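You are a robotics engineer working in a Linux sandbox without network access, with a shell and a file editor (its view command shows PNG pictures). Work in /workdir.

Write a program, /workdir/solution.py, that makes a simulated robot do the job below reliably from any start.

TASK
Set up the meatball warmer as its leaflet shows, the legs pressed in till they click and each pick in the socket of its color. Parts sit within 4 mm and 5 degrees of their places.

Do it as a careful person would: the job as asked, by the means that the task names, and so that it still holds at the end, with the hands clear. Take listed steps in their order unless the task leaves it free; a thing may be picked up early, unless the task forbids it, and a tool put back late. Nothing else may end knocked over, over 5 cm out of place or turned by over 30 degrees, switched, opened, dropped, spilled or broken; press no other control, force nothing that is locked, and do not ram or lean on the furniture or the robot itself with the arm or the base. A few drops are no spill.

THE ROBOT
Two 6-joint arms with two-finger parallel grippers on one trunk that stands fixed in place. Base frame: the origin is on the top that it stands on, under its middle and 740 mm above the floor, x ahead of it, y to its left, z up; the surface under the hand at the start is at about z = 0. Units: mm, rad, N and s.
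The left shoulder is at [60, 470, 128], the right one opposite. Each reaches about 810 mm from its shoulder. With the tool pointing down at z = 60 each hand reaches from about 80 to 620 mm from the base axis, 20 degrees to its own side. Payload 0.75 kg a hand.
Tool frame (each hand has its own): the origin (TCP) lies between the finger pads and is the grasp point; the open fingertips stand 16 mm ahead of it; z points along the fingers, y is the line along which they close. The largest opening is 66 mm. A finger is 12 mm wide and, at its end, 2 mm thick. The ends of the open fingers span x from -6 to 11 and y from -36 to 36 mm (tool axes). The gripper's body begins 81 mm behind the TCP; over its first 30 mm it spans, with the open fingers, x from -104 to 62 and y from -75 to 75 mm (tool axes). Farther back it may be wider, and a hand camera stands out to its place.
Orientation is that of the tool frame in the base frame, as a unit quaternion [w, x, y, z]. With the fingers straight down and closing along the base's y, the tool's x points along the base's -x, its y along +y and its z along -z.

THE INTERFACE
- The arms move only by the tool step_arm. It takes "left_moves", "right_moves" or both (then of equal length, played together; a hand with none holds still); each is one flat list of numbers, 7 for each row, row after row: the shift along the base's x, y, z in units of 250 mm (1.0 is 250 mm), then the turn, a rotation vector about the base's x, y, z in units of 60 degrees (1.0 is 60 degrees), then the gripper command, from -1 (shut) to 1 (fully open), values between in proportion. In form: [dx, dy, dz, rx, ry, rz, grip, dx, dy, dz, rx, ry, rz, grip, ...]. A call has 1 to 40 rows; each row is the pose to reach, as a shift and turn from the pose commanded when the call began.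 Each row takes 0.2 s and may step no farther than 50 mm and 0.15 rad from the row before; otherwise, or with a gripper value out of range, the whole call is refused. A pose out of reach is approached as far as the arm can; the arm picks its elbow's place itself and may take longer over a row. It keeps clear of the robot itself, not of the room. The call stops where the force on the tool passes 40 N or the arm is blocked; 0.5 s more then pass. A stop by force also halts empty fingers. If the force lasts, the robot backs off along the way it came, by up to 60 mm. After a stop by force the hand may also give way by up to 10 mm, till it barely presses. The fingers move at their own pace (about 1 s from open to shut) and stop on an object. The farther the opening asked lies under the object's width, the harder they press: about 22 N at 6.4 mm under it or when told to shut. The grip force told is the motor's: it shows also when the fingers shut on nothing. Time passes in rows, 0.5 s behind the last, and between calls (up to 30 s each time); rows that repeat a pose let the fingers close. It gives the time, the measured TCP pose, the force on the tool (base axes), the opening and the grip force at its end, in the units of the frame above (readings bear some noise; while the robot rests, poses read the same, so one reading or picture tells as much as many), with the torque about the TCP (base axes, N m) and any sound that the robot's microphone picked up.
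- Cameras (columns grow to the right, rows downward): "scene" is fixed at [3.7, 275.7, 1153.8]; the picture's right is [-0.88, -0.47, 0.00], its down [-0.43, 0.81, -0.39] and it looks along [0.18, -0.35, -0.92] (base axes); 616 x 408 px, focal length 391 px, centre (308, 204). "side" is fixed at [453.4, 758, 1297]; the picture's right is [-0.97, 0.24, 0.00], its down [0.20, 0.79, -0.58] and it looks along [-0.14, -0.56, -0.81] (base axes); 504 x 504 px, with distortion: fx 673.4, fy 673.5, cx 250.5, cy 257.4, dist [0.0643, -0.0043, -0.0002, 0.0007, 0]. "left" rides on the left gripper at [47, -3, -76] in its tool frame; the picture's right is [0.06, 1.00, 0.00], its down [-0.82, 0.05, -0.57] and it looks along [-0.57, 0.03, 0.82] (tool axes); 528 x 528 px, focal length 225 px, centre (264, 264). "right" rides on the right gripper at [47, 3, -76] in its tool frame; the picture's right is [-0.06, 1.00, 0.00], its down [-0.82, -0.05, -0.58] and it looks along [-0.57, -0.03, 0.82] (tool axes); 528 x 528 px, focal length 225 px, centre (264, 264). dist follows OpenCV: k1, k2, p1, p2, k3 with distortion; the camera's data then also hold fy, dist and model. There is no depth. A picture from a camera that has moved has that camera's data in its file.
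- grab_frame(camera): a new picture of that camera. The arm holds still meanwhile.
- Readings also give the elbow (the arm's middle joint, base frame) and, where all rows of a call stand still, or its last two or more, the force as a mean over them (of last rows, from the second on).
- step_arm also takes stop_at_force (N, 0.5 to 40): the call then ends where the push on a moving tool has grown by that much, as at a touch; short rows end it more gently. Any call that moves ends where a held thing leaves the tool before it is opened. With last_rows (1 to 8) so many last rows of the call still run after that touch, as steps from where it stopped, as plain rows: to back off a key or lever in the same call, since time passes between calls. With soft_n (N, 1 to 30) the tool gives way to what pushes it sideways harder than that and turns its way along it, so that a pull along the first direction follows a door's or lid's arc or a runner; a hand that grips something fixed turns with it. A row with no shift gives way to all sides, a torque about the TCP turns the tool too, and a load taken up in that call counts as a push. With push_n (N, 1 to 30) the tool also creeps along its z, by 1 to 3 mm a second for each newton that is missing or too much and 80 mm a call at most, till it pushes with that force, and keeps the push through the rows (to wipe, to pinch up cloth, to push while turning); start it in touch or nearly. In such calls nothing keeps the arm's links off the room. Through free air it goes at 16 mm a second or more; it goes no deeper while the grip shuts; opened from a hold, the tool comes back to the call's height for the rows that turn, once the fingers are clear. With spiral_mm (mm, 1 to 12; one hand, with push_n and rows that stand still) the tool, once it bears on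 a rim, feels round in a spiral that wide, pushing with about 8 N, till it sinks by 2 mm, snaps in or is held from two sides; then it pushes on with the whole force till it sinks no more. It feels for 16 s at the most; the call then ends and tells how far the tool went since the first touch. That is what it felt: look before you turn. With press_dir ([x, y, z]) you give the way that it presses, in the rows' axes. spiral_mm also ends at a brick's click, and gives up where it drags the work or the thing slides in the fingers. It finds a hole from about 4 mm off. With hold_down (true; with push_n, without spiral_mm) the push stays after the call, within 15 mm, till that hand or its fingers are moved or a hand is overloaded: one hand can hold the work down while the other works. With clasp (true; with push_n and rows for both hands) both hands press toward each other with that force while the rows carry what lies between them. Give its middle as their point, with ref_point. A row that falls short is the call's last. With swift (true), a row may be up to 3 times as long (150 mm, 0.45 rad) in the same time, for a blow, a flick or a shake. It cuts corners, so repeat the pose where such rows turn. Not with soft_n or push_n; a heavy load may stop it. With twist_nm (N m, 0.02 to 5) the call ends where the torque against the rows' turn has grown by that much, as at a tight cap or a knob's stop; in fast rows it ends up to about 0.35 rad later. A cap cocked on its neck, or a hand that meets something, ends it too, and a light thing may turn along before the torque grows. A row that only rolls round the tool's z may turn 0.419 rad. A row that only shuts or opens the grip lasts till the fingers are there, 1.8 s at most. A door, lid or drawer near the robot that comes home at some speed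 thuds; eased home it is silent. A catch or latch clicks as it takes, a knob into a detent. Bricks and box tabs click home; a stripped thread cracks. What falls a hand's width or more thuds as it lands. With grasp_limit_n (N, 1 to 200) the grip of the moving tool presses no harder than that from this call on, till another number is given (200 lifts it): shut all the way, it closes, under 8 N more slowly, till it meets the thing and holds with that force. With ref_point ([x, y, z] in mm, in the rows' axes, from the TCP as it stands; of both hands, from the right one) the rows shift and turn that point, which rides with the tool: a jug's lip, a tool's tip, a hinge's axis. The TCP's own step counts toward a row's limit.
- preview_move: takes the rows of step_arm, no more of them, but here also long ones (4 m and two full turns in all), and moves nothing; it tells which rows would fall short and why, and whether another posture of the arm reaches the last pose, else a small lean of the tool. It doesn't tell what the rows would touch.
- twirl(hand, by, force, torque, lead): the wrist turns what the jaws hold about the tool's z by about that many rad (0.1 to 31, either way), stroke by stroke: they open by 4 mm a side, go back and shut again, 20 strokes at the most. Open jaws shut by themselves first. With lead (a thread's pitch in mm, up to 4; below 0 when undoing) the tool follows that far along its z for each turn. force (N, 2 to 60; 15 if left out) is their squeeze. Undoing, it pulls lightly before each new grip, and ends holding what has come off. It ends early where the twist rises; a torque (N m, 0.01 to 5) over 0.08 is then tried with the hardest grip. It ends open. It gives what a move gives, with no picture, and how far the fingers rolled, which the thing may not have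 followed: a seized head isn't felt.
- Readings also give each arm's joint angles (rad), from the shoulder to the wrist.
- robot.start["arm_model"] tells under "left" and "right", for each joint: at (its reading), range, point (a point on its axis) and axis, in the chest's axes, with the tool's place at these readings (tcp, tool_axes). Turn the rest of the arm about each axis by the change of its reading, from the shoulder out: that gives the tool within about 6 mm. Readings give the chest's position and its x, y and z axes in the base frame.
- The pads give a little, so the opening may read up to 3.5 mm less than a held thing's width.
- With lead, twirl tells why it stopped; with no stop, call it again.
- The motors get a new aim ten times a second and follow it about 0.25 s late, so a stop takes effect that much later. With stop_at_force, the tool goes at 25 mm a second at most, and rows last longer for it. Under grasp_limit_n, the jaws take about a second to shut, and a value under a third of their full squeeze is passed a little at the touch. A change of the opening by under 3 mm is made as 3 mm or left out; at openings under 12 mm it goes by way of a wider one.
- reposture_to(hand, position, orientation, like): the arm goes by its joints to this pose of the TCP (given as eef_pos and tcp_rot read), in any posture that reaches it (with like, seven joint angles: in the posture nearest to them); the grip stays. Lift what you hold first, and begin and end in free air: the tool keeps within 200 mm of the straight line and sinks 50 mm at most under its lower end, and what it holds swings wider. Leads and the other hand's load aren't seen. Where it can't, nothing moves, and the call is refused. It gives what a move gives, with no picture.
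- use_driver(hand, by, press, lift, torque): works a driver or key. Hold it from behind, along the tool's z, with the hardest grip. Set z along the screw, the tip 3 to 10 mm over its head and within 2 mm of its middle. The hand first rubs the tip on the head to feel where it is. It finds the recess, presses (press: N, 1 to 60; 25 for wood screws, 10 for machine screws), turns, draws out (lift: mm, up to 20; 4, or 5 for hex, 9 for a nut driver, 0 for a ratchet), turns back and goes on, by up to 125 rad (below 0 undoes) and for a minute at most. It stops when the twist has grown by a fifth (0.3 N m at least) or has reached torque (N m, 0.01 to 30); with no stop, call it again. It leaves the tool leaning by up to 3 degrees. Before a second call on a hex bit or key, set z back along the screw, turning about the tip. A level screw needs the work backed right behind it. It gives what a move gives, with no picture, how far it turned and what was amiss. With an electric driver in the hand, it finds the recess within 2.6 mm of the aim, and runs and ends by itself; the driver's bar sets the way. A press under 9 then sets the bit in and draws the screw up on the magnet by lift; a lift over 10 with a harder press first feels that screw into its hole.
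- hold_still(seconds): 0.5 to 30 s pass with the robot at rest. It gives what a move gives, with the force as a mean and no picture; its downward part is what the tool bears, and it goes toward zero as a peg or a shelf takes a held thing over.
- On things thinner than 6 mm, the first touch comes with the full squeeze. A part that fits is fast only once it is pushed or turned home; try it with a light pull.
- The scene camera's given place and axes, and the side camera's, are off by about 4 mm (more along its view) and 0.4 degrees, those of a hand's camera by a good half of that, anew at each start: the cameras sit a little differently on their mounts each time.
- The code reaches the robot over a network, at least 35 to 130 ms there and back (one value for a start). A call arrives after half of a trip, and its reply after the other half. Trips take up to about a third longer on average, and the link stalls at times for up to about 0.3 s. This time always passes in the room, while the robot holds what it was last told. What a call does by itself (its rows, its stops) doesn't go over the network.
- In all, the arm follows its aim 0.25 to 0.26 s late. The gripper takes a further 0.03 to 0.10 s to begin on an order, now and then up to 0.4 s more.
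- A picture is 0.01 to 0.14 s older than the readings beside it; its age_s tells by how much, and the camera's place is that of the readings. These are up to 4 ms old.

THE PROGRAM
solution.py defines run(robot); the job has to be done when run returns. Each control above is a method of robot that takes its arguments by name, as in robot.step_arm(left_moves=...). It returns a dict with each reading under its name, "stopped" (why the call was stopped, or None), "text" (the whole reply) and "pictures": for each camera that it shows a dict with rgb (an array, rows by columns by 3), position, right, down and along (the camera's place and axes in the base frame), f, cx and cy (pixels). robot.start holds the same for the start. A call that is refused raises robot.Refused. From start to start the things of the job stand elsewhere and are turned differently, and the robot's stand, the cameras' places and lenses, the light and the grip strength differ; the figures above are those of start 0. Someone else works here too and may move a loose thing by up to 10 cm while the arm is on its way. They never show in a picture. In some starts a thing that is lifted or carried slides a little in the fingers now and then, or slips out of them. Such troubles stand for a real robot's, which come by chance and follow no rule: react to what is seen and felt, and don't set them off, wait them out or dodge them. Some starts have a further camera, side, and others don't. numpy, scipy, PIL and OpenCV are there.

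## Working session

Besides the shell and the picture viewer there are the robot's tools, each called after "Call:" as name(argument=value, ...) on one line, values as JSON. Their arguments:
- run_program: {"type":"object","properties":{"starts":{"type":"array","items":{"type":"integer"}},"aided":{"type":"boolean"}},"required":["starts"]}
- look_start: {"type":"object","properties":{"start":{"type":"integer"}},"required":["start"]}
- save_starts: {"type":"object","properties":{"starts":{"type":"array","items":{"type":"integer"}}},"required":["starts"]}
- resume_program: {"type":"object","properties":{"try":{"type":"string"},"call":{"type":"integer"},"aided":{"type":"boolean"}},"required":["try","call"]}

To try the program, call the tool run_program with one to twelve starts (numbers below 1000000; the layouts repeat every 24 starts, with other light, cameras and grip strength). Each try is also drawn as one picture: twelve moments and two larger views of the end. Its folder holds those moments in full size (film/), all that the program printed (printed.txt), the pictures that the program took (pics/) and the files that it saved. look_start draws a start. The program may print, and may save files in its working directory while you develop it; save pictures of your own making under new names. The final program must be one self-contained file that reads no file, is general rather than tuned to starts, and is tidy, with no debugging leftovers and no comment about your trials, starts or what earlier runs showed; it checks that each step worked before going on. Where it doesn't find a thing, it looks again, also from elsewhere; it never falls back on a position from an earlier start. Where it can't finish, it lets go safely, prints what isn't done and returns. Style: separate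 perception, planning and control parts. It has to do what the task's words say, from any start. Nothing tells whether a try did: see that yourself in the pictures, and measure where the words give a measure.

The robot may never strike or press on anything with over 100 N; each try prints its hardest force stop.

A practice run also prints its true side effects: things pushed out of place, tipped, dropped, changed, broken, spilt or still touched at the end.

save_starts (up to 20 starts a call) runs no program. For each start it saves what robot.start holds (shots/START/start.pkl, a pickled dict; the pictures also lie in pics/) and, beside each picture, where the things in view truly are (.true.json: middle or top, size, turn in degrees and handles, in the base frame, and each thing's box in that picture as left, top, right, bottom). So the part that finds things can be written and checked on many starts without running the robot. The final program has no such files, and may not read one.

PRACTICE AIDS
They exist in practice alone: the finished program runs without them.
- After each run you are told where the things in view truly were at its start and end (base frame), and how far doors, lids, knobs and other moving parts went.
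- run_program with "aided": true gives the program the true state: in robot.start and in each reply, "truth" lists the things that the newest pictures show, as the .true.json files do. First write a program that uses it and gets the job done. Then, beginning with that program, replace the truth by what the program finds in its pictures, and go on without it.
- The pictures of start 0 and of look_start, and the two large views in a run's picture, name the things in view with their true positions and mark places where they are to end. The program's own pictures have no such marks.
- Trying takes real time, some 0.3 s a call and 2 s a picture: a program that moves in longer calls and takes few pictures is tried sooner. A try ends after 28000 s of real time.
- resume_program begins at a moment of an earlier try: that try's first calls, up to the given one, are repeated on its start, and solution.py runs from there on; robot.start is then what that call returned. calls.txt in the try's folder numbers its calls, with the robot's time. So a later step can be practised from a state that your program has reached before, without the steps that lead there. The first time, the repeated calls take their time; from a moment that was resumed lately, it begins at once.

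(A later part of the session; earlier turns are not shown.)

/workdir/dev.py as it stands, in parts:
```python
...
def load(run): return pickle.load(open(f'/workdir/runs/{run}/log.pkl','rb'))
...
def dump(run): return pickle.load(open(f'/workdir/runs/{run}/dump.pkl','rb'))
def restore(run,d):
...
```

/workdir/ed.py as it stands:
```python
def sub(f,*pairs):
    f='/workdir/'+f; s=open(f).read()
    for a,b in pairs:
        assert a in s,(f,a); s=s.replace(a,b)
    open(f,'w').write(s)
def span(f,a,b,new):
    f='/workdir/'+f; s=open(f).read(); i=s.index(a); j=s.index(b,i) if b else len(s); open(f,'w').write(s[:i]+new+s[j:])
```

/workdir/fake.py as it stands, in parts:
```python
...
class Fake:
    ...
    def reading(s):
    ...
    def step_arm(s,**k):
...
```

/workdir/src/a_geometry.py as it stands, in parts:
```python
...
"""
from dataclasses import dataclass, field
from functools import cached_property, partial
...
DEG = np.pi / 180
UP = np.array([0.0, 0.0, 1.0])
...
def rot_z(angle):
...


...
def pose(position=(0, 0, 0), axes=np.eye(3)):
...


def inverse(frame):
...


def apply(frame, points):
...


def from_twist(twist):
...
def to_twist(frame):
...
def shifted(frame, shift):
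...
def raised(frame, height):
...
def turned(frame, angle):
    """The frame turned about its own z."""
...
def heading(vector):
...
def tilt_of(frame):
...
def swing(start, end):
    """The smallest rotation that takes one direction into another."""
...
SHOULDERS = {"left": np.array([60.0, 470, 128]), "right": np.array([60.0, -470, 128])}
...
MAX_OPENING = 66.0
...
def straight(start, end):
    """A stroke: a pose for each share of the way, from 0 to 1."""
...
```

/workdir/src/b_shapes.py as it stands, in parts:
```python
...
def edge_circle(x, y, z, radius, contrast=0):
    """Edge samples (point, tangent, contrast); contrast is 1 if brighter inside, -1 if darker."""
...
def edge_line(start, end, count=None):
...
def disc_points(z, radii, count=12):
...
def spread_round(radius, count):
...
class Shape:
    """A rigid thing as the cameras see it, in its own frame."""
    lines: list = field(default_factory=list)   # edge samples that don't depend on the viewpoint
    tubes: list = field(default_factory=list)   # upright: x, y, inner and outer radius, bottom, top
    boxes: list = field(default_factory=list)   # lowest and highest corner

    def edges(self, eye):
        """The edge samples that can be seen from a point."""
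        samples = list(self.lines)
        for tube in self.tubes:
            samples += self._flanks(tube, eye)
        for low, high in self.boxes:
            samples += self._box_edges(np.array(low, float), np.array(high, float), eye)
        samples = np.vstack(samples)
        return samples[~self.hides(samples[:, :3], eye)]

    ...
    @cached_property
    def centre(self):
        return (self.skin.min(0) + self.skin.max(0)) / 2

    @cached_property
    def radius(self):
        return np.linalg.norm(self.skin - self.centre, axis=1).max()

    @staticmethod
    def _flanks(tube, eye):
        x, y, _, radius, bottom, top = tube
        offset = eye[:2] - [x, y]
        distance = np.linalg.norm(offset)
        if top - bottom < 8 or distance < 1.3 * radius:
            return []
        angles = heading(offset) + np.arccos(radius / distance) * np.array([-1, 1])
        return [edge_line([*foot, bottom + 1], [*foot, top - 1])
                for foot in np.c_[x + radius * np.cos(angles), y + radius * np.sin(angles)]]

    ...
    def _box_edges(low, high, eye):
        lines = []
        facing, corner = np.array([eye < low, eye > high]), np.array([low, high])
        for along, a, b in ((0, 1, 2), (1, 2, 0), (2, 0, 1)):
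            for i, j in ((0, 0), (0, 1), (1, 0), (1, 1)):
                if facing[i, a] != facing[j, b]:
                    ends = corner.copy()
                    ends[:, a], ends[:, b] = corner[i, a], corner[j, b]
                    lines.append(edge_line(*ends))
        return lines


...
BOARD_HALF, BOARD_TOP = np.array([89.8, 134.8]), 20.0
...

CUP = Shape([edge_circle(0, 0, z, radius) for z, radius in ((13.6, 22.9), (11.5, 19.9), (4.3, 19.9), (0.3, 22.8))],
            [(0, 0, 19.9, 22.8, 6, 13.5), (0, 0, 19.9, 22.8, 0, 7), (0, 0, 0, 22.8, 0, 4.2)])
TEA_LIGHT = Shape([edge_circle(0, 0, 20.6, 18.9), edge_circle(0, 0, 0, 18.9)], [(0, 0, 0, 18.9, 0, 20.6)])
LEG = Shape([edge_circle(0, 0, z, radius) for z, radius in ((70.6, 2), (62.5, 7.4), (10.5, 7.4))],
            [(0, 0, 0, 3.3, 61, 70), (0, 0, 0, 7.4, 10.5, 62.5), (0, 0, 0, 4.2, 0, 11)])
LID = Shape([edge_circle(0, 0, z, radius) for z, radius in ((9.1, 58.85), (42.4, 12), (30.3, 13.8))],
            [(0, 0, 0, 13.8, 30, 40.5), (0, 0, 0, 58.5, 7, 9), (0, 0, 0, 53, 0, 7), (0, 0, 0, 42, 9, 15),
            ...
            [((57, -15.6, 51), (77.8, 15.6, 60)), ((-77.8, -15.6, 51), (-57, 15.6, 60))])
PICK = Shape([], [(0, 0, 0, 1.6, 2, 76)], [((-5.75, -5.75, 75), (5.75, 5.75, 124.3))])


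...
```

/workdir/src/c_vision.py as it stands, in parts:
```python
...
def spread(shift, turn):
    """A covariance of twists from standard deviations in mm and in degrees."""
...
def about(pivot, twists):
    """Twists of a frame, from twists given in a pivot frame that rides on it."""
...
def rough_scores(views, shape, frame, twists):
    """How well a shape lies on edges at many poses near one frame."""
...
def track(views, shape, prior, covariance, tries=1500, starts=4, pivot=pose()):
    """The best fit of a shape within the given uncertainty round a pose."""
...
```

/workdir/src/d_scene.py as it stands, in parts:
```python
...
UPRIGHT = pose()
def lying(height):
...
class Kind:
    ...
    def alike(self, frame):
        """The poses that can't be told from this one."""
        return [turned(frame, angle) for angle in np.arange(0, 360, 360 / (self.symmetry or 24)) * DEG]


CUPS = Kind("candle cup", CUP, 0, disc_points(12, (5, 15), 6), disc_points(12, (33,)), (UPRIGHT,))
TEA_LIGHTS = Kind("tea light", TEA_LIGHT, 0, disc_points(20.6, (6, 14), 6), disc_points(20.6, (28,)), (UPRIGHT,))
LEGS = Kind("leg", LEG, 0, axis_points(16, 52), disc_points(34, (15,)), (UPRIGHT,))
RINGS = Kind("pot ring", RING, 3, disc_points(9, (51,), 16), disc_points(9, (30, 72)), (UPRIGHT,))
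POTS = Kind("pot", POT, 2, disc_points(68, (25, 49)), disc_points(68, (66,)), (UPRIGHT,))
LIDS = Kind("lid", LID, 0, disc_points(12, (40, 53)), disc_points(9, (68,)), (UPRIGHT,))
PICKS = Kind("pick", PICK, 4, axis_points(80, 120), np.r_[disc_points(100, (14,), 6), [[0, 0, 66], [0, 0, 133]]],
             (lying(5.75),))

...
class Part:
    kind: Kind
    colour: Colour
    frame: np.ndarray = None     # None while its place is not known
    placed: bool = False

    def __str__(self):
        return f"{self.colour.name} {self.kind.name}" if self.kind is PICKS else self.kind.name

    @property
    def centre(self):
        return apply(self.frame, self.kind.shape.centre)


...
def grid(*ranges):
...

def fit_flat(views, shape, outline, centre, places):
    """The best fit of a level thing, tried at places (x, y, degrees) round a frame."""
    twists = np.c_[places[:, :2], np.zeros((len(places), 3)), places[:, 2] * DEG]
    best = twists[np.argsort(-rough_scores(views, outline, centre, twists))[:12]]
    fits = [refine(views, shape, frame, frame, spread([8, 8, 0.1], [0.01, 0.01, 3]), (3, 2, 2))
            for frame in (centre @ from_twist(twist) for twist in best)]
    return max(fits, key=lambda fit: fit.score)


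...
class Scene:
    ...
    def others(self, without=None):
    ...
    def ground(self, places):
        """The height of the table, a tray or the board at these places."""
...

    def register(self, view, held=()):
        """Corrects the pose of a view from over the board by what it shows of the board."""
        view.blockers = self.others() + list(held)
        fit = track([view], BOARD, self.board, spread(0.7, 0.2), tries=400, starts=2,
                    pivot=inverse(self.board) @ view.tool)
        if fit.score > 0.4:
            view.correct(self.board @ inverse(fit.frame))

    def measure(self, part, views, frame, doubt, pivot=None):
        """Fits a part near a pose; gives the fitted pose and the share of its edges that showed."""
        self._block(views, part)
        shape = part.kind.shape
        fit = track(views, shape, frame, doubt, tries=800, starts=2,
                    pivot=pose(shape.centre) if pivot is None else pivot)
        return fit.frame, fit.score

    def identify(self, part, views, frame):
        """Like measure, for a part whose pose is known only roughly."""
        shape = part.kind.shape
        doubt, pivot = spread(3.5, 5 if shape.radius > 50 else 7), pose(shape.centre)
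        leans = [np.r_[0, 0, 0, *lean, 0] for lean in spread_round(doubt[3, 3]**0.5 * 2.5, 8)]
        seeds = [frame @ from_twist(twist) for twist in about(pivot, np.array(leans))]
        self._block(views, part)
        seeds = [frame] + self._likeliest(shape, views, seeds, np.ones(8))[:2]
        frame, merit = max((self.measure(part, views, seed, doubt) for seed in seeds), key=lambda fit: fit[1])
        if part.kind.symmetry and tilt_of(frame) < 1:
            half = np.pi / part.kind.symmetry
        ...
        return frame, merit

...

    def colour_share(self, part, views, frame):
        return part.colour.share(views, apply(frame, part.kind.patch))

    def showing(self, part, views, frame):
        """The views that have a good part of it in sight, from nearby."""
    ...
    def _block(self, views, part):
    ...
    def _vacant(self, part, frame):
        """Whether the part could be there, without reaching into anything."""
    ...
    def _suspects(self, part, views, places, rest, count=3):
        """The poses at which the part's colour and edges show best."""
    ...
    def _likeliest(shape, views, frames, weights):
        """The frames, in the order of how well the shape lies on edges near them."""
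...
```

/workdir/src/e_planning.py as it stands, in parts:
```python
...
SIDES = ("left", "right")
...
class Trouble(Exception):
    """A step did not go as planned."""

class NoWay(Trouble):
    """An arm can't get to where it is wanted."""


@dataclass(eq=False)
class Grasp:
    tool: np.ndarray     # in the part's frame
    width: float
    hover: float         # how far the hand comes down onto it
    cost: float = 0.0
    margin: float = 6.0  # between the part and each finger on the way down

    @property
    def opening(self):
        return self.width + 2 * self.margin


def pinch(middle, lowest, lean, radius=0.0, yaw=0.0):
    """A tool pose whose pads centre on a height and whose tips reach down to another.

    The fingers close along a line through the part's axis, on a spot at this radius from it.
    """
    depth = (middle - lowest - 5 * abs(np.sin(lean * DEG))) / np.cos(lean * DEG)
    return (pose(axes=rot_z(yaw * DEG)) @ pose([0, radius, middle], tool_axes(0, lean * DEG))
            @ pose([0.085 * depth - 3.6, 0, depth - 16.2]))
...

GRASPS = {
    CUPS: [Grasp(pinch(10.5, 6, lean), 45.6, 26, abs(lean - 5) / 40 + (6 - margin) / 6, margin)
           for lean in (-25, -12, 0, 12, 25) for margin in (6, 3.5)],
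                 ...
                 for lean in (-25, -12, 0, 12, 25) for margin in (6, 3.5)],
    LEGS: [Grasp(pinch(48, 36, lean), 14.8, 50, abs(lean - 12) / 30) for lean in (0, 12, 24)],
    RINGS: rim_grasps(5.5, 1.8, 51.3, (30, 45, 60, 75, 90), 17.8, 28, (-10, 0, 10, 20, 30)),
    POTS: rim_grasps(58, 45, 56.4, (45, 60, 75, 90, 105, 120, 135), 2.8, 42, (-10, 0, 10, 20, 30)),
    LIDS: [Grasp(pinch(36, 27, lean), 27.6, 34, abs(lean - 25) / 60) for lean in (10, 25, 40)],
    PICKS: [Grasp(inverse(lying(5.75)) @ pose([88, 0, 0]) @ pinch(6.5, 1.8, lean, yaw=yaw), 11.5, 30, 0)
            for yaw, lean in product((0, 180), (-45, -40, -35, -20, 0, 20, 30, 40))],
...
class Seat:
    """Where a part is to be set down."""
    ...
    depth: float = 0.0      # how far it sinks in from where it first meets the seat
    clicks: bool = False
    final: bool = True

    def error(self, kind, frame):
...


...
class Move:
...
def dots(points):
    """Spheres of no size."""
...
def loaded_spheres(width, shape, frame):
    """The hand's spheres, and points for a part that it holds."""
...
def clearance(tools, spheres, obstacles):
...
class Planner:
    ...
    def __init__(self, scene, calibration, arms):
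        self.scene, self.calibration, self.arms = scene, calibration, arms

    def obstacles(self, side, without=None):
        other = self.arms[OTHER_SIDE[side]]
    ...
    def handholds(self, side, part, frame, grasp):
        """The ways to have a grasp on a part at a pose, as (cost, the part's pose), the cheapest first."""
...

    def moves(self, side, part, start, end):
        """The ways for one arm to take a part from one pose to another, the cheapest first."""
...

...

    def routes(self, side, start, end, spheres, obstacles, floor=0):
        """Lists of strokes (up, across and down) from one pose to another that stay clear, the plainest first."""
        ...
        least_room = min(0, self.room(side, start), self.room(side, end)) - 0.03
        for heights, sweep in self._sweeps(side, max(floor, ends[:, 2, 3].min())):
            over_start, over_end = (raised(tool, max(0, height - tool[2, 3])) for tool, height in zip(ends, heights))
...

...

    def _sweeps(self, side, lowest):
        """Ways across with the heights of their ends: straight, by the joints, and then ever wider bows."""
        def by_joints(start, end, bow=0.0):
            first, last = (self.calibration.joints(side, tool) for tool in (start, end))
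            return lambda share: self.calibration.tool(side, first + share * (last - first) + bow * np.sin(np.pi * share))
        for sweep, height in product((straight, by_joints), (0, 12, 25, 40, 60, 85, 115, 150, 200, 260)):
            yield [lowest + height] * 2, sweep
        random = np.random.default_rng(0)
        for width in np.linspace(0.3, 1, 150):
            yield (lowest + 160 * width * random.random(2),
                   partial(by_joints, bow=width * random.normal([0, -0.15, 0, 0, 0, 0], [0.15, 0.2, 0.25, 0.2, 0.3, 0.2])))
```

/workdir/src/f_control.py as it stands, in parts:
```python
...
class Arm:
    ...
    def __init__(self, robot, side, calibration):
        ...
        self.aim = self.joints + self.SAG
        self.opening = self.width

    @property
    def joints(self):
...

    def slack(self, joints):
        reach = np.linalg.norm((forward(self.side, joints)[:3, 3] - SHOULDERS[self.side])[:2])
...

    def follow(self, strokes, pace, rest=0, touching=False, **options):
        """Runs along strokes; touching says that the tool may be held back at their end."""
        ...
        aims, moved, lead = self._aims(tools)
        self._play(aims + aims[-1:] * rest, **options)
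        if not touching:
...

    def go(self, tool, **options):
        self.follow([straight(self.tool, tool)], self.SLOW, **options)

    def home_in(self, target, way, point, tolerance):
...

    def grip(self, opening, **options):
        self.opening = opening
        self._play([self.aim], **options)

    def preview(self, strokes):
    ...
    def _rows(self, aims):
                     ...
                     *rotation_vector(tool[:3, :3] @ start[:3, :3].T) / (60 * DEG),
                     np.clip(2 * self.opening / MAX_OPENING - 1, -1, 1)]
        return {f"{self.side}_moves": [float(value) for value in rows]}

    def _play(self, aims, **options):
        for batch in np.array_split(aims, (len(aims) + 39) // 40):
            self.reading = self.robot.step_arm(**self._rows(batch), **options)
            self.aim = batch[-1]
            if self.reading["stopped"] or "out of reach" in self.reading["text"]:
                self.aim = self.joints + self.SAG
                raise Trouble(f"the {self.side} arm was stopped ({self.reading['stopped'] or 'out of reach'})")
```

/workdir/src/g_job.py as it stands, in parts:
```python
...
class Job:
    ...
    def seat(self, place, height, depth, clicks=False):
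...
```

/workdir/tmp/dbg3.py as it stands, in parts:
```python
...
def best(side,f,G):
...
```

```bash
cd /workdir && cp -r src src_012 && cat > tmp/e1.py <<'E'
import sys; sys.path.insert(0,'/workdir')
from ed import *
sub('src/b_shapes.py',
("""    boxes: list = field(default_factory=list)   # lowest and highest corner
""","""    boxes: list = field(default_factory=list)   # lowest and highest corner
    cones: list = field(default_factory=list)   # on the z axis: bottom, top and the radii there
"""),
("""        for tube in self.tubes:
            samples += self._flanks(tube, eye)
""","""        for x, y, _, radius, bottom, top in self.tubes:
            if top - bottom >= 8:
                count = int(min(20, (top - bottom - 2) / 3.5 + 0.5, 7 * radius))
                samples += self._flanks([x, y], (bottom + 1, top - 1), (radius, radius), eye, count)
        for bottom, top, *radii in self.cones:
            samples += self._flanks([0, 0], (bottom, top), radii, eye, 6)
"""),
("lines.append(edge_line(*ends))","lines.append(edge_line(*ends, max(5, int((high - low)[along] / 4))))"),
("((13.6, 22.9), (11.5, 19.9), (4.3, 19.9), (0.3, 22.8))","((13.65, 22.83), (12.1, 20.1), (4.4, 19.8), (0.3, 22.8))"),
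("""LEG = Shape([edge_circle(0, 0, z, radius) for z, radius in ((70.6, 2), (62.5, 7.4), (10.5, 7.4))],
            [(0, 0, 0, 3.3, 61, 70), (0, 0, 0, 7.4, 10.5, 62.5), (0, 0, 0, 4.2, 0, 11)])
""","""LEG = Shape([edge_circle(0, 0, z, radius) for z, radius in ((70.6, 2), (69.1, 3.3), (62.4, 7.3), (12.3, 7.3))],
            [(0, 0, 0, 3.35, 61, 69.1), (0, 0, 0, 7.3, 12.3, 62.4), (0, 0, 0, 4.4, 0, 13)])
"""),
("""PICK = Shape([], [(0, 0, 0, 1.6, 2, 76)], [((-5.75, -5.75, 75), (5.75, 5.75, 124.3))])
""","""PICK = Shape([edge_circle(0, 0, -0.2, 0.55)], [(0, 0, 0, 1.45, 6, 76), (0, 0, 0, 0.5, 0, 6)],
             [((-5.66, -5.66, 75.1), (5.66, 5.66, 124.3))], [(-0.3, 6, 0.55, 1.5)])
"""))
span('src/b_shapes.py',"    def _flanks(","    @staticmethod\n    def _box_edges","""    def _flanks(axis, heights, radii, eye, count):
        offset = eye[:2] - axis
        distance = np.linalg.norm(offset)
        if distance < 1.3 * radii[1]:
            return []
        angles = heading(offset) + np.arccos(radii[1] / distance) * np.array([-1, 1])
        return [edge_line(*np.c_[axis + np.outer(radii, rot_z(angle)[:2, 0]), heights], count)
                for angle in angles]

""")
sub('src/d_scene.py',
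("""        return [turned(frame, angle) for angle in np.arange(0, 360, 360 / (self.symmetry or 24)) * DEG]
""","""        return [turned(frame, angle) for angle in np.arange(0, 360, 360 / (self.symmetry or 24)) * DEG]

    def at_rest(self, frame):
        \"\"\"The nearest pose in which it lies as on level ground.\"\"\"
        up = max((option[:3, :3] @ rest[2, :3] for option in self.alike(frame) for rest in self.rests),
                 key=lambda up: up[2])
        centre = apply(frame, self.shape.centre)
        return pose(centre, swing(up, UP)) @ shifted(frame, -centre)
"""),
("disc_points(34, (15,)), (UPRIGHT,))","disc_points(34, (15,)), (UPRIGHT, lying(7.3)))"),
("(lying(5.75),))","(lying(5.7),))"),
("""    placed: bool = False
""","""    placed: bool = False
    guesses: list = field(default_factory=list)        # poses near which to look for it once it is lost
    mishaps: Counter = field(default_factory=Counter)  # per grasp
"""),
("""        \"\"\"Fits a part near a pose; gives the fitted pose and the share of its edges that showed.\"\"\"
        self._block(views, part)
        shape = part.kind.shape
        fit = track(views, shape, frame, doubt, tries=800, starts=2,
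                    pivot=pose(shape.centre) if pivot is None else pivot)
""","""        \"\"\"Fits a part near a pose; gives the fitted pose and the share of its edges that showed.

        The doubt is about the pivot, or else about the part's centre in the base's axes.
        \"\"\"
        self._block(views, part)
        shape = part.kind.shape
        fit = track(views, shape, frame, doubt, tries=800, starts=2,
                    pivot=pose(shape.centre, frame[:3, :3].T) if pivot is None else pivot)
"""))
span('src/d_scene.py',"    def identify(","    def colour_share","""    def identify(self, part, views, rough):
        \"\"\"Like measure, for a part whose pose is known only roughly.\"\"\"
        kind, shape = part.kind, part.kind.shape
        turn = 5 if shape.radius > 50 else 7
        leans = np.array([np.r_[0, 0, 0, *lean, 0] for lean in spread_round(2.5 * turn * DEG, 8)])
        seeds = [rough @ from_twist(twist) for twist in about(pose(shape.centre), leans)]
        self._block(views, part)
        seeds = [rough] + self._likeliest(shape, views, seeds, np.ones(8))[:2]
        frame, merit = best_fit(self.measure(part, views, seed, spread(3.5, turn)) for seed in seeds)
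        if tilt_of(frame) > 1:
            level = best_fit(self.measure(part, views, kind.at_rest(seed), spread(2.5, [0.05, 0.05, turn]))
                             for seed in (rough, frame))
            return level if level[1] > merit - 0.08 else (frame, merit)
        if kind.symmetry:
            half = np.pi / kind.symmetry
            frame = max((turned(frame, angle) for angle in np.arange(-half, half, 3 * DEG)),
                        key=lambda option: rough_scores(views, shape, option, np.zeros((1, 6)))[0])
            return self.measure(part, views, frame, spread(2, 2))
        return frame, merit

    def search(self, part, views, places, rests):
        \"\"\"Looks for a part at these places and where it is guessed; gives its pose, or None.\"\"\"
        self._block(views, part)
        found = [(None, self.LEAST_MERIT)]
        for frame in part.guesses + [frame for rest in rests for frame in self._suspects(part, views, places, rest)]:
            frame, merit = self.identify(part, views, frame)
            if self._vacant(part, frame):
                support = min(1, len(self.showing(part, views, frame)) / 2)
                found.append((frame, merit * support * np.sqrt(self.colour_share(part, views, frame))))
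        return best_fit(found)[0]

    def still_there(self, part, views):
        \"\"\"Whether a part shows where it is thought to be; true also where it is out of sight.\"\"\"
        views = self.showing(part, views, part.frame)
        return not views or self.measure(part, views, part.frame, spread(1.2, 1.2))[1] > self.LEAST_MERIT

    def refresh(self, views, beside):
        \"\"\"Looks for the loose parts beside one, if they are no longer where they were.\"\"\"
        for part in self.parts:
            if (part is not beside and not part.placed and part.frame is not None
                    and np.linalg.norm(part.centre - beside.centre) < 200 and not self.still_there(part, views)):
                frame = self.search(part, views, places_round(part.centre), part.kind.rests)
                part.frame = part.frame if frame is None else frame

""")
sub('src/d_scene.py',
("""def fit_flat(""","""def places_round(point):
    return point[:2] + grid((-140, 141, 4), (-140, 141, 4))


def best_fit(fits):
    \"\"\"Of pairs of a pose and its merit, the best.\"\"\"
    return max(fits, key=lambda fit: fit[1])


def fit_flat("""))
sub('src/a_geometry.py',("from dataclasses","from collections import Counter\nfrom dataclasses"))
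E
python3 tmp/e1.py && cat > tmp/t1.py <<'E'
import sys; sys.path.insert(0,'/workdir')
from dev import *
PADS=pose([3,0,10])
def tw(f): return to_twist(f)/np.r_[1,1,1,DEG,DEG,DEG]
for a in sys.argv[1:]:
    run,n=a.split(':'); run=run.replace('s','_start'); n=int(n)
    D=[d for d in dump(run) if d['n']==n]; d=D[0]; sc,p,V=restore(run,d)
    if d['doubt'] is None:
        f,m=sc.identify(p,V,d['prior']); print(a,p,'ident %.2f (was %.2f)'%(m,d['merit']),apply(f,p.kind.shape.centre),f[:3,2],f[2,:2]); continue
    out=[]
    for doubt in (spread([0.7, 0.4, 0.7], [0.8, 1.5, 0.8]), spread([3, 0.6, 3], [2, 8, 2])):
        f,m=sc.measure(p,V,d['prior'],doubt,d['pivot']); out.append('%.2f %s'%(m,tw(inverse(d['pivot'])@inverse(d['prior'])@f@d['pivot']).round(1)))
    print(a,p,*out)
E
python3 tmp/t1.py 012s2:594 012s2:633 012s2:678 012s14:734 012s14:795 012s22:584 012s22:631 012s5:266 012s5:275 012s5:281 012s0:264 012s0:311 012s0:319 012s0:328 012s2:578 012s2:610 012s2:618 012s2:663 012s2:710 012s2:740 012s2:825 012s2:874 012s2:921 012s2:1004
```

```text
012s2:594 red pick 0.65 [-0.4  0.1 -0.1  0.2  0.4 -0.3] 0.65 [-0.8  0.1  0.6 -1.2 -0.8 -0.9]
012s2:633 red pick 0.59 [-0.8 -0.6  0.1 -0.3  0.9  0.3] 0.58 [-0.7 -0.7 -1.7 -0.1  5.9  0.3]
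012s2:678 red pick 0.60 [-0.2  0.   0.1 -0.1  0.7  0. ] 0.66 [-0.1  0.  -1.4 -1.   4.8 -0.4]
012s14:734 red pick 0.59 [ 1.  -0.2 -0.2  0.4  0.  -0.3] 0.63 [ 1.4  0.1 -1.5  1.9  3.9  1.2]
012s14:795 orange pick 0.54 [-0.2  0.2  0.1 -0.   1.4 -0.2] 0.56 [-0.2  0.2  0.1 -0.7  1.7 -0.6]
012s22:584 red pick 0.58 [ 0.7 -0.2  0.5  0.8  0.8 -0.4] 0.64 [ 0.9  0.  -0.4  1.8  4.1  0.4]
012s22:631 orange pick 0.43 [ 1.2  0.3  1.4 -0.1  1.1  0. ] 0.51 [ 3.   0.4  1.6 -0.3 -0.2 -0.2]
012s5:266 leg 0.69 [ 0.2 -0.3 -0.6 -0.7 -0.3  0.1] 0.71 [ 0.7 -0.2 -1.5 -0.6 -0.8  0.1]
012s5:275 leg 0.61 [ 0.3  0.1 -0.4  0.8  3.9 -0.2] 0.63 [ 0.8  0.1 -0.9  0.8  4.1 -0.2]
012s5:281 leg 0.70 [-0.2  0.  -0.4 -0.2  1.3  0.1] 0.70 [-0.2  0.  -0.4 -0.2  1.4  0.1]
012s0:264 leg 0.68 [ 0.2  0.1  0.1  0.1 -0.  -0. ] 0.68 [ 0.1  0.1  0.2  0.2  0.  -0. ]
012s0:311 leg 0.73 [ 0.2  0.2 -0.2  0.2 -0.3 -0. ] 0.72 [ 0.3  0.3 -0.5  0.2 -0.5 -0. ]
012s0:319 leg 0.72 [ 0.6  0.  -0.4 -0.   0.   0. ] 0.74 [ 1.   0.1 -1.2  0.  -0.4  0. ]
012s0:328 leg 0.67 [ 0.1  0.  -0.  -0.1 -0.9  0. ] 0.68 [ 0.4  0.  -0.5 -0.  -1.2  0. ]
012s2:578 red pick ident 0.60 (was 0.60) [ 351.88 -320.2    16.63] [-0. -1.  0.] [-1.  0.]
012s2:610 red pick ident 0.60 (was 0.59) [148.47  29.72   6.56] [ 0.85  0.52 -0.  ] [-1.  0.]
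012s2:618 red pick ident 0.58 (was 0.60) [148.14  29.07   8.37] [0.85 0.53 0.  ] [-1. -0.]
012s2:663 red pick ident 0.66 (was 0.62) [290.59  76.39  24.98] [ 0.03  0.99 -0.15] [-0.99 -0.04]
012s2:710 orange pick ident 0.61 (was 0.57) [ 392.04 -320.33   16.67] [-0.01 -1.   -0.  ] [-1.  0.]
012s2:740 yellow pick ident 0.59 (was 0.67) [ 471.82 -320.89   16.98] [-0.01 -1.    0.  ] [-1. -0.]
012s2:825 green pick ident 0.58 (was 0.60) [ 271.08 -319.22   13.9 ] [-0. -1.  0.] [-1.  0.]
012s2:874 blue pick ident 0.62 (was 0.65) [ 431.41 -320.51   16.52] [-0.01 -1.   -0.  ] [-1.  0.]
012s2:921 blue pick ident 0.65 (was 0.69) [ 219.75 -142.17    6.01] [-0.08 -1.   -0.  ] [-1. -0.]
012s2:1004 white pick ident 0.71 (was 0.71) [ 410.5  -151.52   22.43] [-0.24 -0.97 -0.  ] [-1. -0.]
```

```bash
cd /workdir && cat > tmp/e2.py <<'E'
import sys; sys.path.insert(0,'/workdir')
from ed import *
span('src/d_scene.py',"\n    def at_rest(","\n\nCUPS =","")
sub('src/d_scene.py',
("""            level = best_fit(self.measure(part, views, kind.at_rest(seed), spread(2.5, [0.05, 0.05, turn]))
                             for seed in (rough, frame))
""","""            doubt = spread([3, 3, 0.3], [0.05, 0.05, turn])
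            level = best_fit(self.measure(part, views, self.at_rest(kind, seed), doubt) for seed in (rough, frame))
"""),
("""    def register(""","""    def at_rest(self, kind, frame):
        \"\"\"The nearest pose in which a part lies level on the ground.\"\"\"
        up, rest = max(((option[:3, :3] @ rest[2, :3], rest) for option in kind.alike(frame) for rest in kind.rests),
                       key=lambda option: option[0][2])
        mark = apply(frame, kind.patch[0])
        height = self.ground(mark[None, :2])[0] + apply(rest, kind.patch[0])[2]
        return pose([*mark[:2], height], swing(up, UP)) @ shifted(frame, -mark)

    def register("""))

# ---- planning
sub('src/e_planning.py',
('''class NoWay(Trouble):
    """An arm can't get to where it is wanted."""
''','''class NoWay(Trouble):
    """An arm can't get to where it is wanted."""


class Dropped(Trouble):
    """A part has left the fingers."""
'''),
("""    margin: float = 6.0  # between the part and each finger on the way down
""","""    margin: float = 6.0  # between the part and each finger on the way down
    blind: bool = False  # the hand camera can't see the end that goes into the seat
"""),
("""GRASPS = {
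""","""def lying_grasp(width, along, lean, yaw, **options):
    \"\"\"A grasp across a lying rod; with yaw 0 the rod's foot is on the hand camera's side.\"\"\"
    tool = inverse(lying(width / 2)) @ pose([along, 0, 0]) @ pinch(width / 2 + 0.8, 1.8, lean, yaw=yaw)
    return Grasp(tool, width, 30, **options)


GRASPS = {
"""),
("""    LEGS: [Grasp(pinch(48, 36, lean), 14.8, 50, abs(lean - 12) / 30) for lean in (0, 12, 24)],
""","""    LEGS: [Grasp(pinch(40, 28, lean), 14.6, 54, abs(lean - 12) / 30) for lean in (0, 12, 24)]
    + [lying_grasp(14.6, 46, lean, 0, cost=2) for lean in (-44, -35)]
    + [lying_grasp(14.6, 40, lean, 0, blind=True) for lean in (-15, 10, 35)],
"""))
span('src/e_planning.py',"    PICKS: [Grasp(inverse(lying","\n\n@dataclass\nclass Seat","""    PICKS: [lying_grasp(11.4, 88, lean, 0, cost=(lean + 44) / 10) for lean in (-44, -38)]
    + [lying_grasp(11.4, 92, lean, yaw, cost=abs(lean - 10) / 60, blind=True)
       for lean, yaw in product((-20, 0, 20, 40), (0, 180))],
}
# The fingertips stand on a leg's shoulder, with its pin between them.
PRESS_GRASPS = [Grasp(pinch(66, 63, lean), 6.6, 22, abs(lean) / 4, margin=2.2) for lean in (0, 8)]
""")
sub('src/e_planning.py',
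("""    clicks: bool = False
    final: bool = True
""","""    proud: float = 0.0      # how far it stays above the seat until it is pressed in
    final: bool = True
"""),
("""        self.scene, self.calibration, self.arms = scene, calibration, arms
""","""        self.scene, self.calibration, self.arms = scene, calibration, arms
        self.random = np.random.default_rng(0)
"""))
span('src/e_planning.py',"    def moves(self","    def routes(",'''    def moves(self, side, part, start, seat, grasps=None):
        """The ways for one arm to take a part from a pose to a seat, the cheapest first."""
        moves = []
        for grasp in grasps or GRASPS[part.kind]:
            takes = self.handholds(side, part, start, grasp)
            puts = self.handholds(side, part, seat.frame, grasp) if takes else []
            extra = grasp.cost + 2 * part.mishaps[grasp] + self.AWKWARD * (grasp.blind and seat.final)
            moves += [Move(grasp, frame, puts[0][1], extra + cost + puts[0][0]) for cost, frame in takes[:8:2] if puts]
        return sorted(moves, key=lambda move: move.cost)

    def plan(self, part, seat, working, grasps=None):
        """An arm, its ways to move a part, and where to: the seat, or a place to take it anew from."""
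        options = [(moves[0].cost + 0.5 * (side != working), side, moves, seat) for side in SIDES
                   if (moves := self.moves(side, part, part.frame, seat, grasps))]
        if not grasps and not any(cost < self.AWKWARD for cost, *_ in options):
            options += self._detours(part, seat)
        for _, side, moves, target in sorted(options, key=lambda option: option[0]):
            moves = list(islice((move for move in moves[:12] if grasps or self._has_route(side, part, move)), 4))
            if moves:
                return side, moves, target
        raise Trouble(f"no grasp takes the {part} to its place")

    def _detours(self, part, seat):
        """Options that lay the part down somewhere, for the same or the other arm to take it anew."""
        grasps = GRASPS[part.kind]
        for first, second in product(SIDES, SIDES):
            takes = [grasp for grasp in grasps if self.handholds(first, part, part.frame, grasp)]
            puts = [grasp for grasp in grasps if not grasp.blind and self.handholds(second, part, seat.frame, grasp)]
            for rest in self.stopovers(part, (second, puts), (first, takes)) if takes and puts else []:
                there, onward = self.moves(first, part, part.frame, rest), self.moves(second, part, rest.frame, seat)
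                if any(self._has_route(second, part, move) for move in onward[:2]):
                    yield there[0].cost + onward[0].cost + 3, first, there, rest

    def _has_route(self, side, part, move):
        start, end = (raised(frame @ move.grasp.tool, 25) for frame in (move.start, move.end))
        spheres = loaded_spheres(move.grasp.width, part.kind.shape, inverse(move.grasp.tool))
        return any(self.routes(side, start, end, spheres, self.scene.obstacles(part)))

    def stopovers(self, part, *hands):
        """Free places to lay a part at which each hand (side, grasps) has one of its grasps, the handiest first."""
        def rated(spots):
            return [(cost, spot) for spot in spots if (cost := self._unhandiness(part, spot, hands)) < np.inf]

        def handiest(options):
            return sorted(options, key=lambda option: option[0])[:5]

        options = []
        for _ in range(60):
            if len(options) < 15:
                options += rated(self.random.uniform((130, -450, -np.pi), (500, 450, np.pi), (1000, 3)))
        options = handiest(options)
        for scale in (1, 0.7, 0.4):
            options = [handiest([option] + rated(option[1] + scale * self.random.normal(0, (12, 15, 0.2), (30, 3))))[0]
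                       for option in options]
        return [Seat(self._laid(part.kind, spot), final=False) for _, spot in handiest(options)]

    def _laid(self, kind, spot):
        """A part's pose when it lies with its middle on a spot (x, y, heading)."""
        rest = kind.rests[-1]
        return (pose([*spot[:2], self.scene.ground(spot[None, :2])[0]], rot_z(spot[2]))
                @ shifted(rest, -apply(rest, kind.shape.centre) * [1, 1, 0]))

    def _unhandiness(self, part, spot, hands):
        """What it costs the hands to have a part on a spot; infinite unless the spot is level, free and in reach."""
        if any(np.linalg.norm(spot[:2] - SHOULDERS[side][:2]) > 680 for side, _ in hands):
            return np.inf
        frame, outline = self._laid(part.kind, spot), dots(part.kind.shape.skin)
        heights = self.scene.ground(np.vstack([apply(frame, outline[:, :3])[:, :2] + step
                                               for step in spread_round(10, 4)]))
        if not heights.min() == heights.max() < BOARD_TOP:
            return np.inf
        total = 0
        for side, grasps in hands:
            total += min((grasp.cost + cost for grasp in grasps
                          for cost, _ in self.handholds(side, part, frame, grasp)), default=np.inf)
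            if total == np.inf:
                return total
        return total if clearance([frame], outline, self.scene.others(part)) > 20 else np.inf

''')
sub('src/e_planning.py',
("for heights, sweep in self._sweeps(side, max(floor, ends[:, 2, 3].min())):","for heights, sweep in self._sweeps(side, ends[:, 2, 3].min(), floor):"),
("""    def _sweeps(self, side, lowest):
        \"\"\"Ways across with the heights of their ends: straight, by the joints, and then ever wider bows.\"\"\"
""","""    def _sweeps(self, side, lowest, floor):
        \"\"\"Ways across with the heights of their ends: straight, by the joints, and then ever wider bows.\"\"\"
"""))
span('src/e_planning.py',"        def by_joints(",None,'''        def by_joints(start, end, bow=0.0):
            first, last = (self.calibration.joints(side, tool) for tool in (start, end))
            return lambda share: self.calibration.tool(side, first + share * (last - first)
                                                       + bow * np.sin(np.pi * share))

        heights = lowest + np.array([0, 12, 25, 40, 60, 85, 115, 150, 200, 260])
        for levels in (heights[heights >= floor], heights[heights < floor]):
            for sweep, height in product((straight, by_joints), levels):
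                yield (height, height), sweep
        for width in np.linspace(0.3, 1, 150):
            bow = width * self.random.normal([0, -0.15, 0, 0, 0, 0], [0.15, 0.2, 0.25, 0.2, 0.3, 0.2])
            yield lowest + 160 * width * self.random.random(2), partial(by_joints, bow=bow)
''')

# ---- control
sub('src/f_control.py',
("""            self.reading = self.robot.step_arm(**self._rows(batch), **options)
            self.aim = batch[-1]
            if self.reading["stopped"] or "out of reach" in self.reading["text"]:
                self.aim = self.joints + self.SAG
                raise Trouble(f"the {self.side} arm was stopped ({self.reading['stopped'] or 'out of reach'})")
""","""            try:
                self.reading = self.robot.step_arm(**self._rows(batch))
            except self.robot.Refused as refusal:
                raise Trouble(f"the {self.side} arm refused a move ({refusal})") from refusal
            self.aim = batch[-1]
            if self.reading["stopped"] or "out of reach" in self.reading["text"]:
                self.aim = self.joints + self.SAG
                raise Trouble(f"the {self.side} arm was stopped ({self.reading['stopped'] or 'out of reach'})")
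"""),
("def _play(self, aims, **options):","def _play(self, aims):"),
("touching=False, **options):","touching=False):"),
("self._play(aims + aims[-1:] * rest, **options)","self._play(aims + aims[-1:] * rest)"),
("""    def go(self, tool, **options):
        self.follow([straight(self.tool, tool)], self.SLOW, **options)
""","""    def go(self, tool, touching=False):
        self.follow([straight(self.tool, tool)], self.SLOW, touching=touching)
"""),
("""    def grip(self, opening, **options):
        self.opening = opening
        self._play([self.aim], **options)
""","""    def grip(self, opening):
        self.opening = min(opening, MAX_OPENING)
        self._play([self.aim])
"""),
("np.clip(2 * self.opening / MAX_OPENING - 1, -1, 1)]","2 * self.opening / MAX_OPENING - 1]"),
("self.opening = self.width\n","self.opening = MAX_OPENING\n"),
("""    def slack(self""","""    @property
    def push(self):
        \"\"\"How hard the tool presses down.\"\"\"
        return self.reading[f"{self.side}_force"][2]

    @property
    def heard_click(self):
        return any(line.startswith("heard") and ("snap" in line or "click" in line)
                   for line in self.reading["text"].split("\\n"))

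    def slack(self"""))
E
python3 tmp/e2.py; python3 - <<'E'
import sys; sys.path.insert(0,'/workdir')
from dev import *
seen=set()
for run in ('012_start2','012_start0','012_start14','012_start22','012_start17','012_start5'):
    for name,kw,r in load(run):
        if name=='step_arm':
            k=(str(r.get('stopped'))[:70],[l for l in r.get('text','').split('\n') if 'heard' in l].__repr__())
            if k not in seen: seen.add(k); print(k,[x for x in r if not x.startswith(('left','right','chest'))])
E
```

```text
('None', '[]') ['stopped', 'text', 'clock', 'truth', 'pictures']
('None', "['heard: snap']") ['stopped', 'text', 'clock', 'heard', 'truth', 'pictures']
('stopped in row 5 (right hand): the held thing left the tool; the comma', '[]') ['stopped', 'text', 'clock', 'stopped in row 5 (right hand)', 'truth', 'pictures']
('None', "['heard: thud']") ['stopped', 'text', 'clock', 'heard', 'truth', 'pictures']
('stopped in row 6 (right hand): the force on the tool passed its limit ', '[]') ['stopped', 'text', 'clock', 'stops so far', 'stopped in row 6 (right hand)', 'truth', 'pictures']
('stopped in row 4 (right hand): the force on the tool passed its limit ', '[]') ['stopped', 'text', 'clock', 'stops so far', 'stopped in row 4 (right hand)', 'truth', 'pictures']
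('stopped in row 4 (left hand): the force on the tool passed its limit a', '[]') ['stopped', 'text', 'clock', 'stops so far', 'stopped in row 4 (left hand)', 'truth', 'pictures']
('stopped in row 23 (right hand): the held thing left the tool; the comm', '[]') ['stopped', 'text', 'clock', 'stops so far', 'stopped in row 23 (right hand)', 'truth', 'pictures']
('stopped in row 1 (right hand): the held thing left the tool; the comma', '[]') ['stopped', 'text', 'clock', 'stopped in row 1 (right hand)', 'truth', 'pictures']
```

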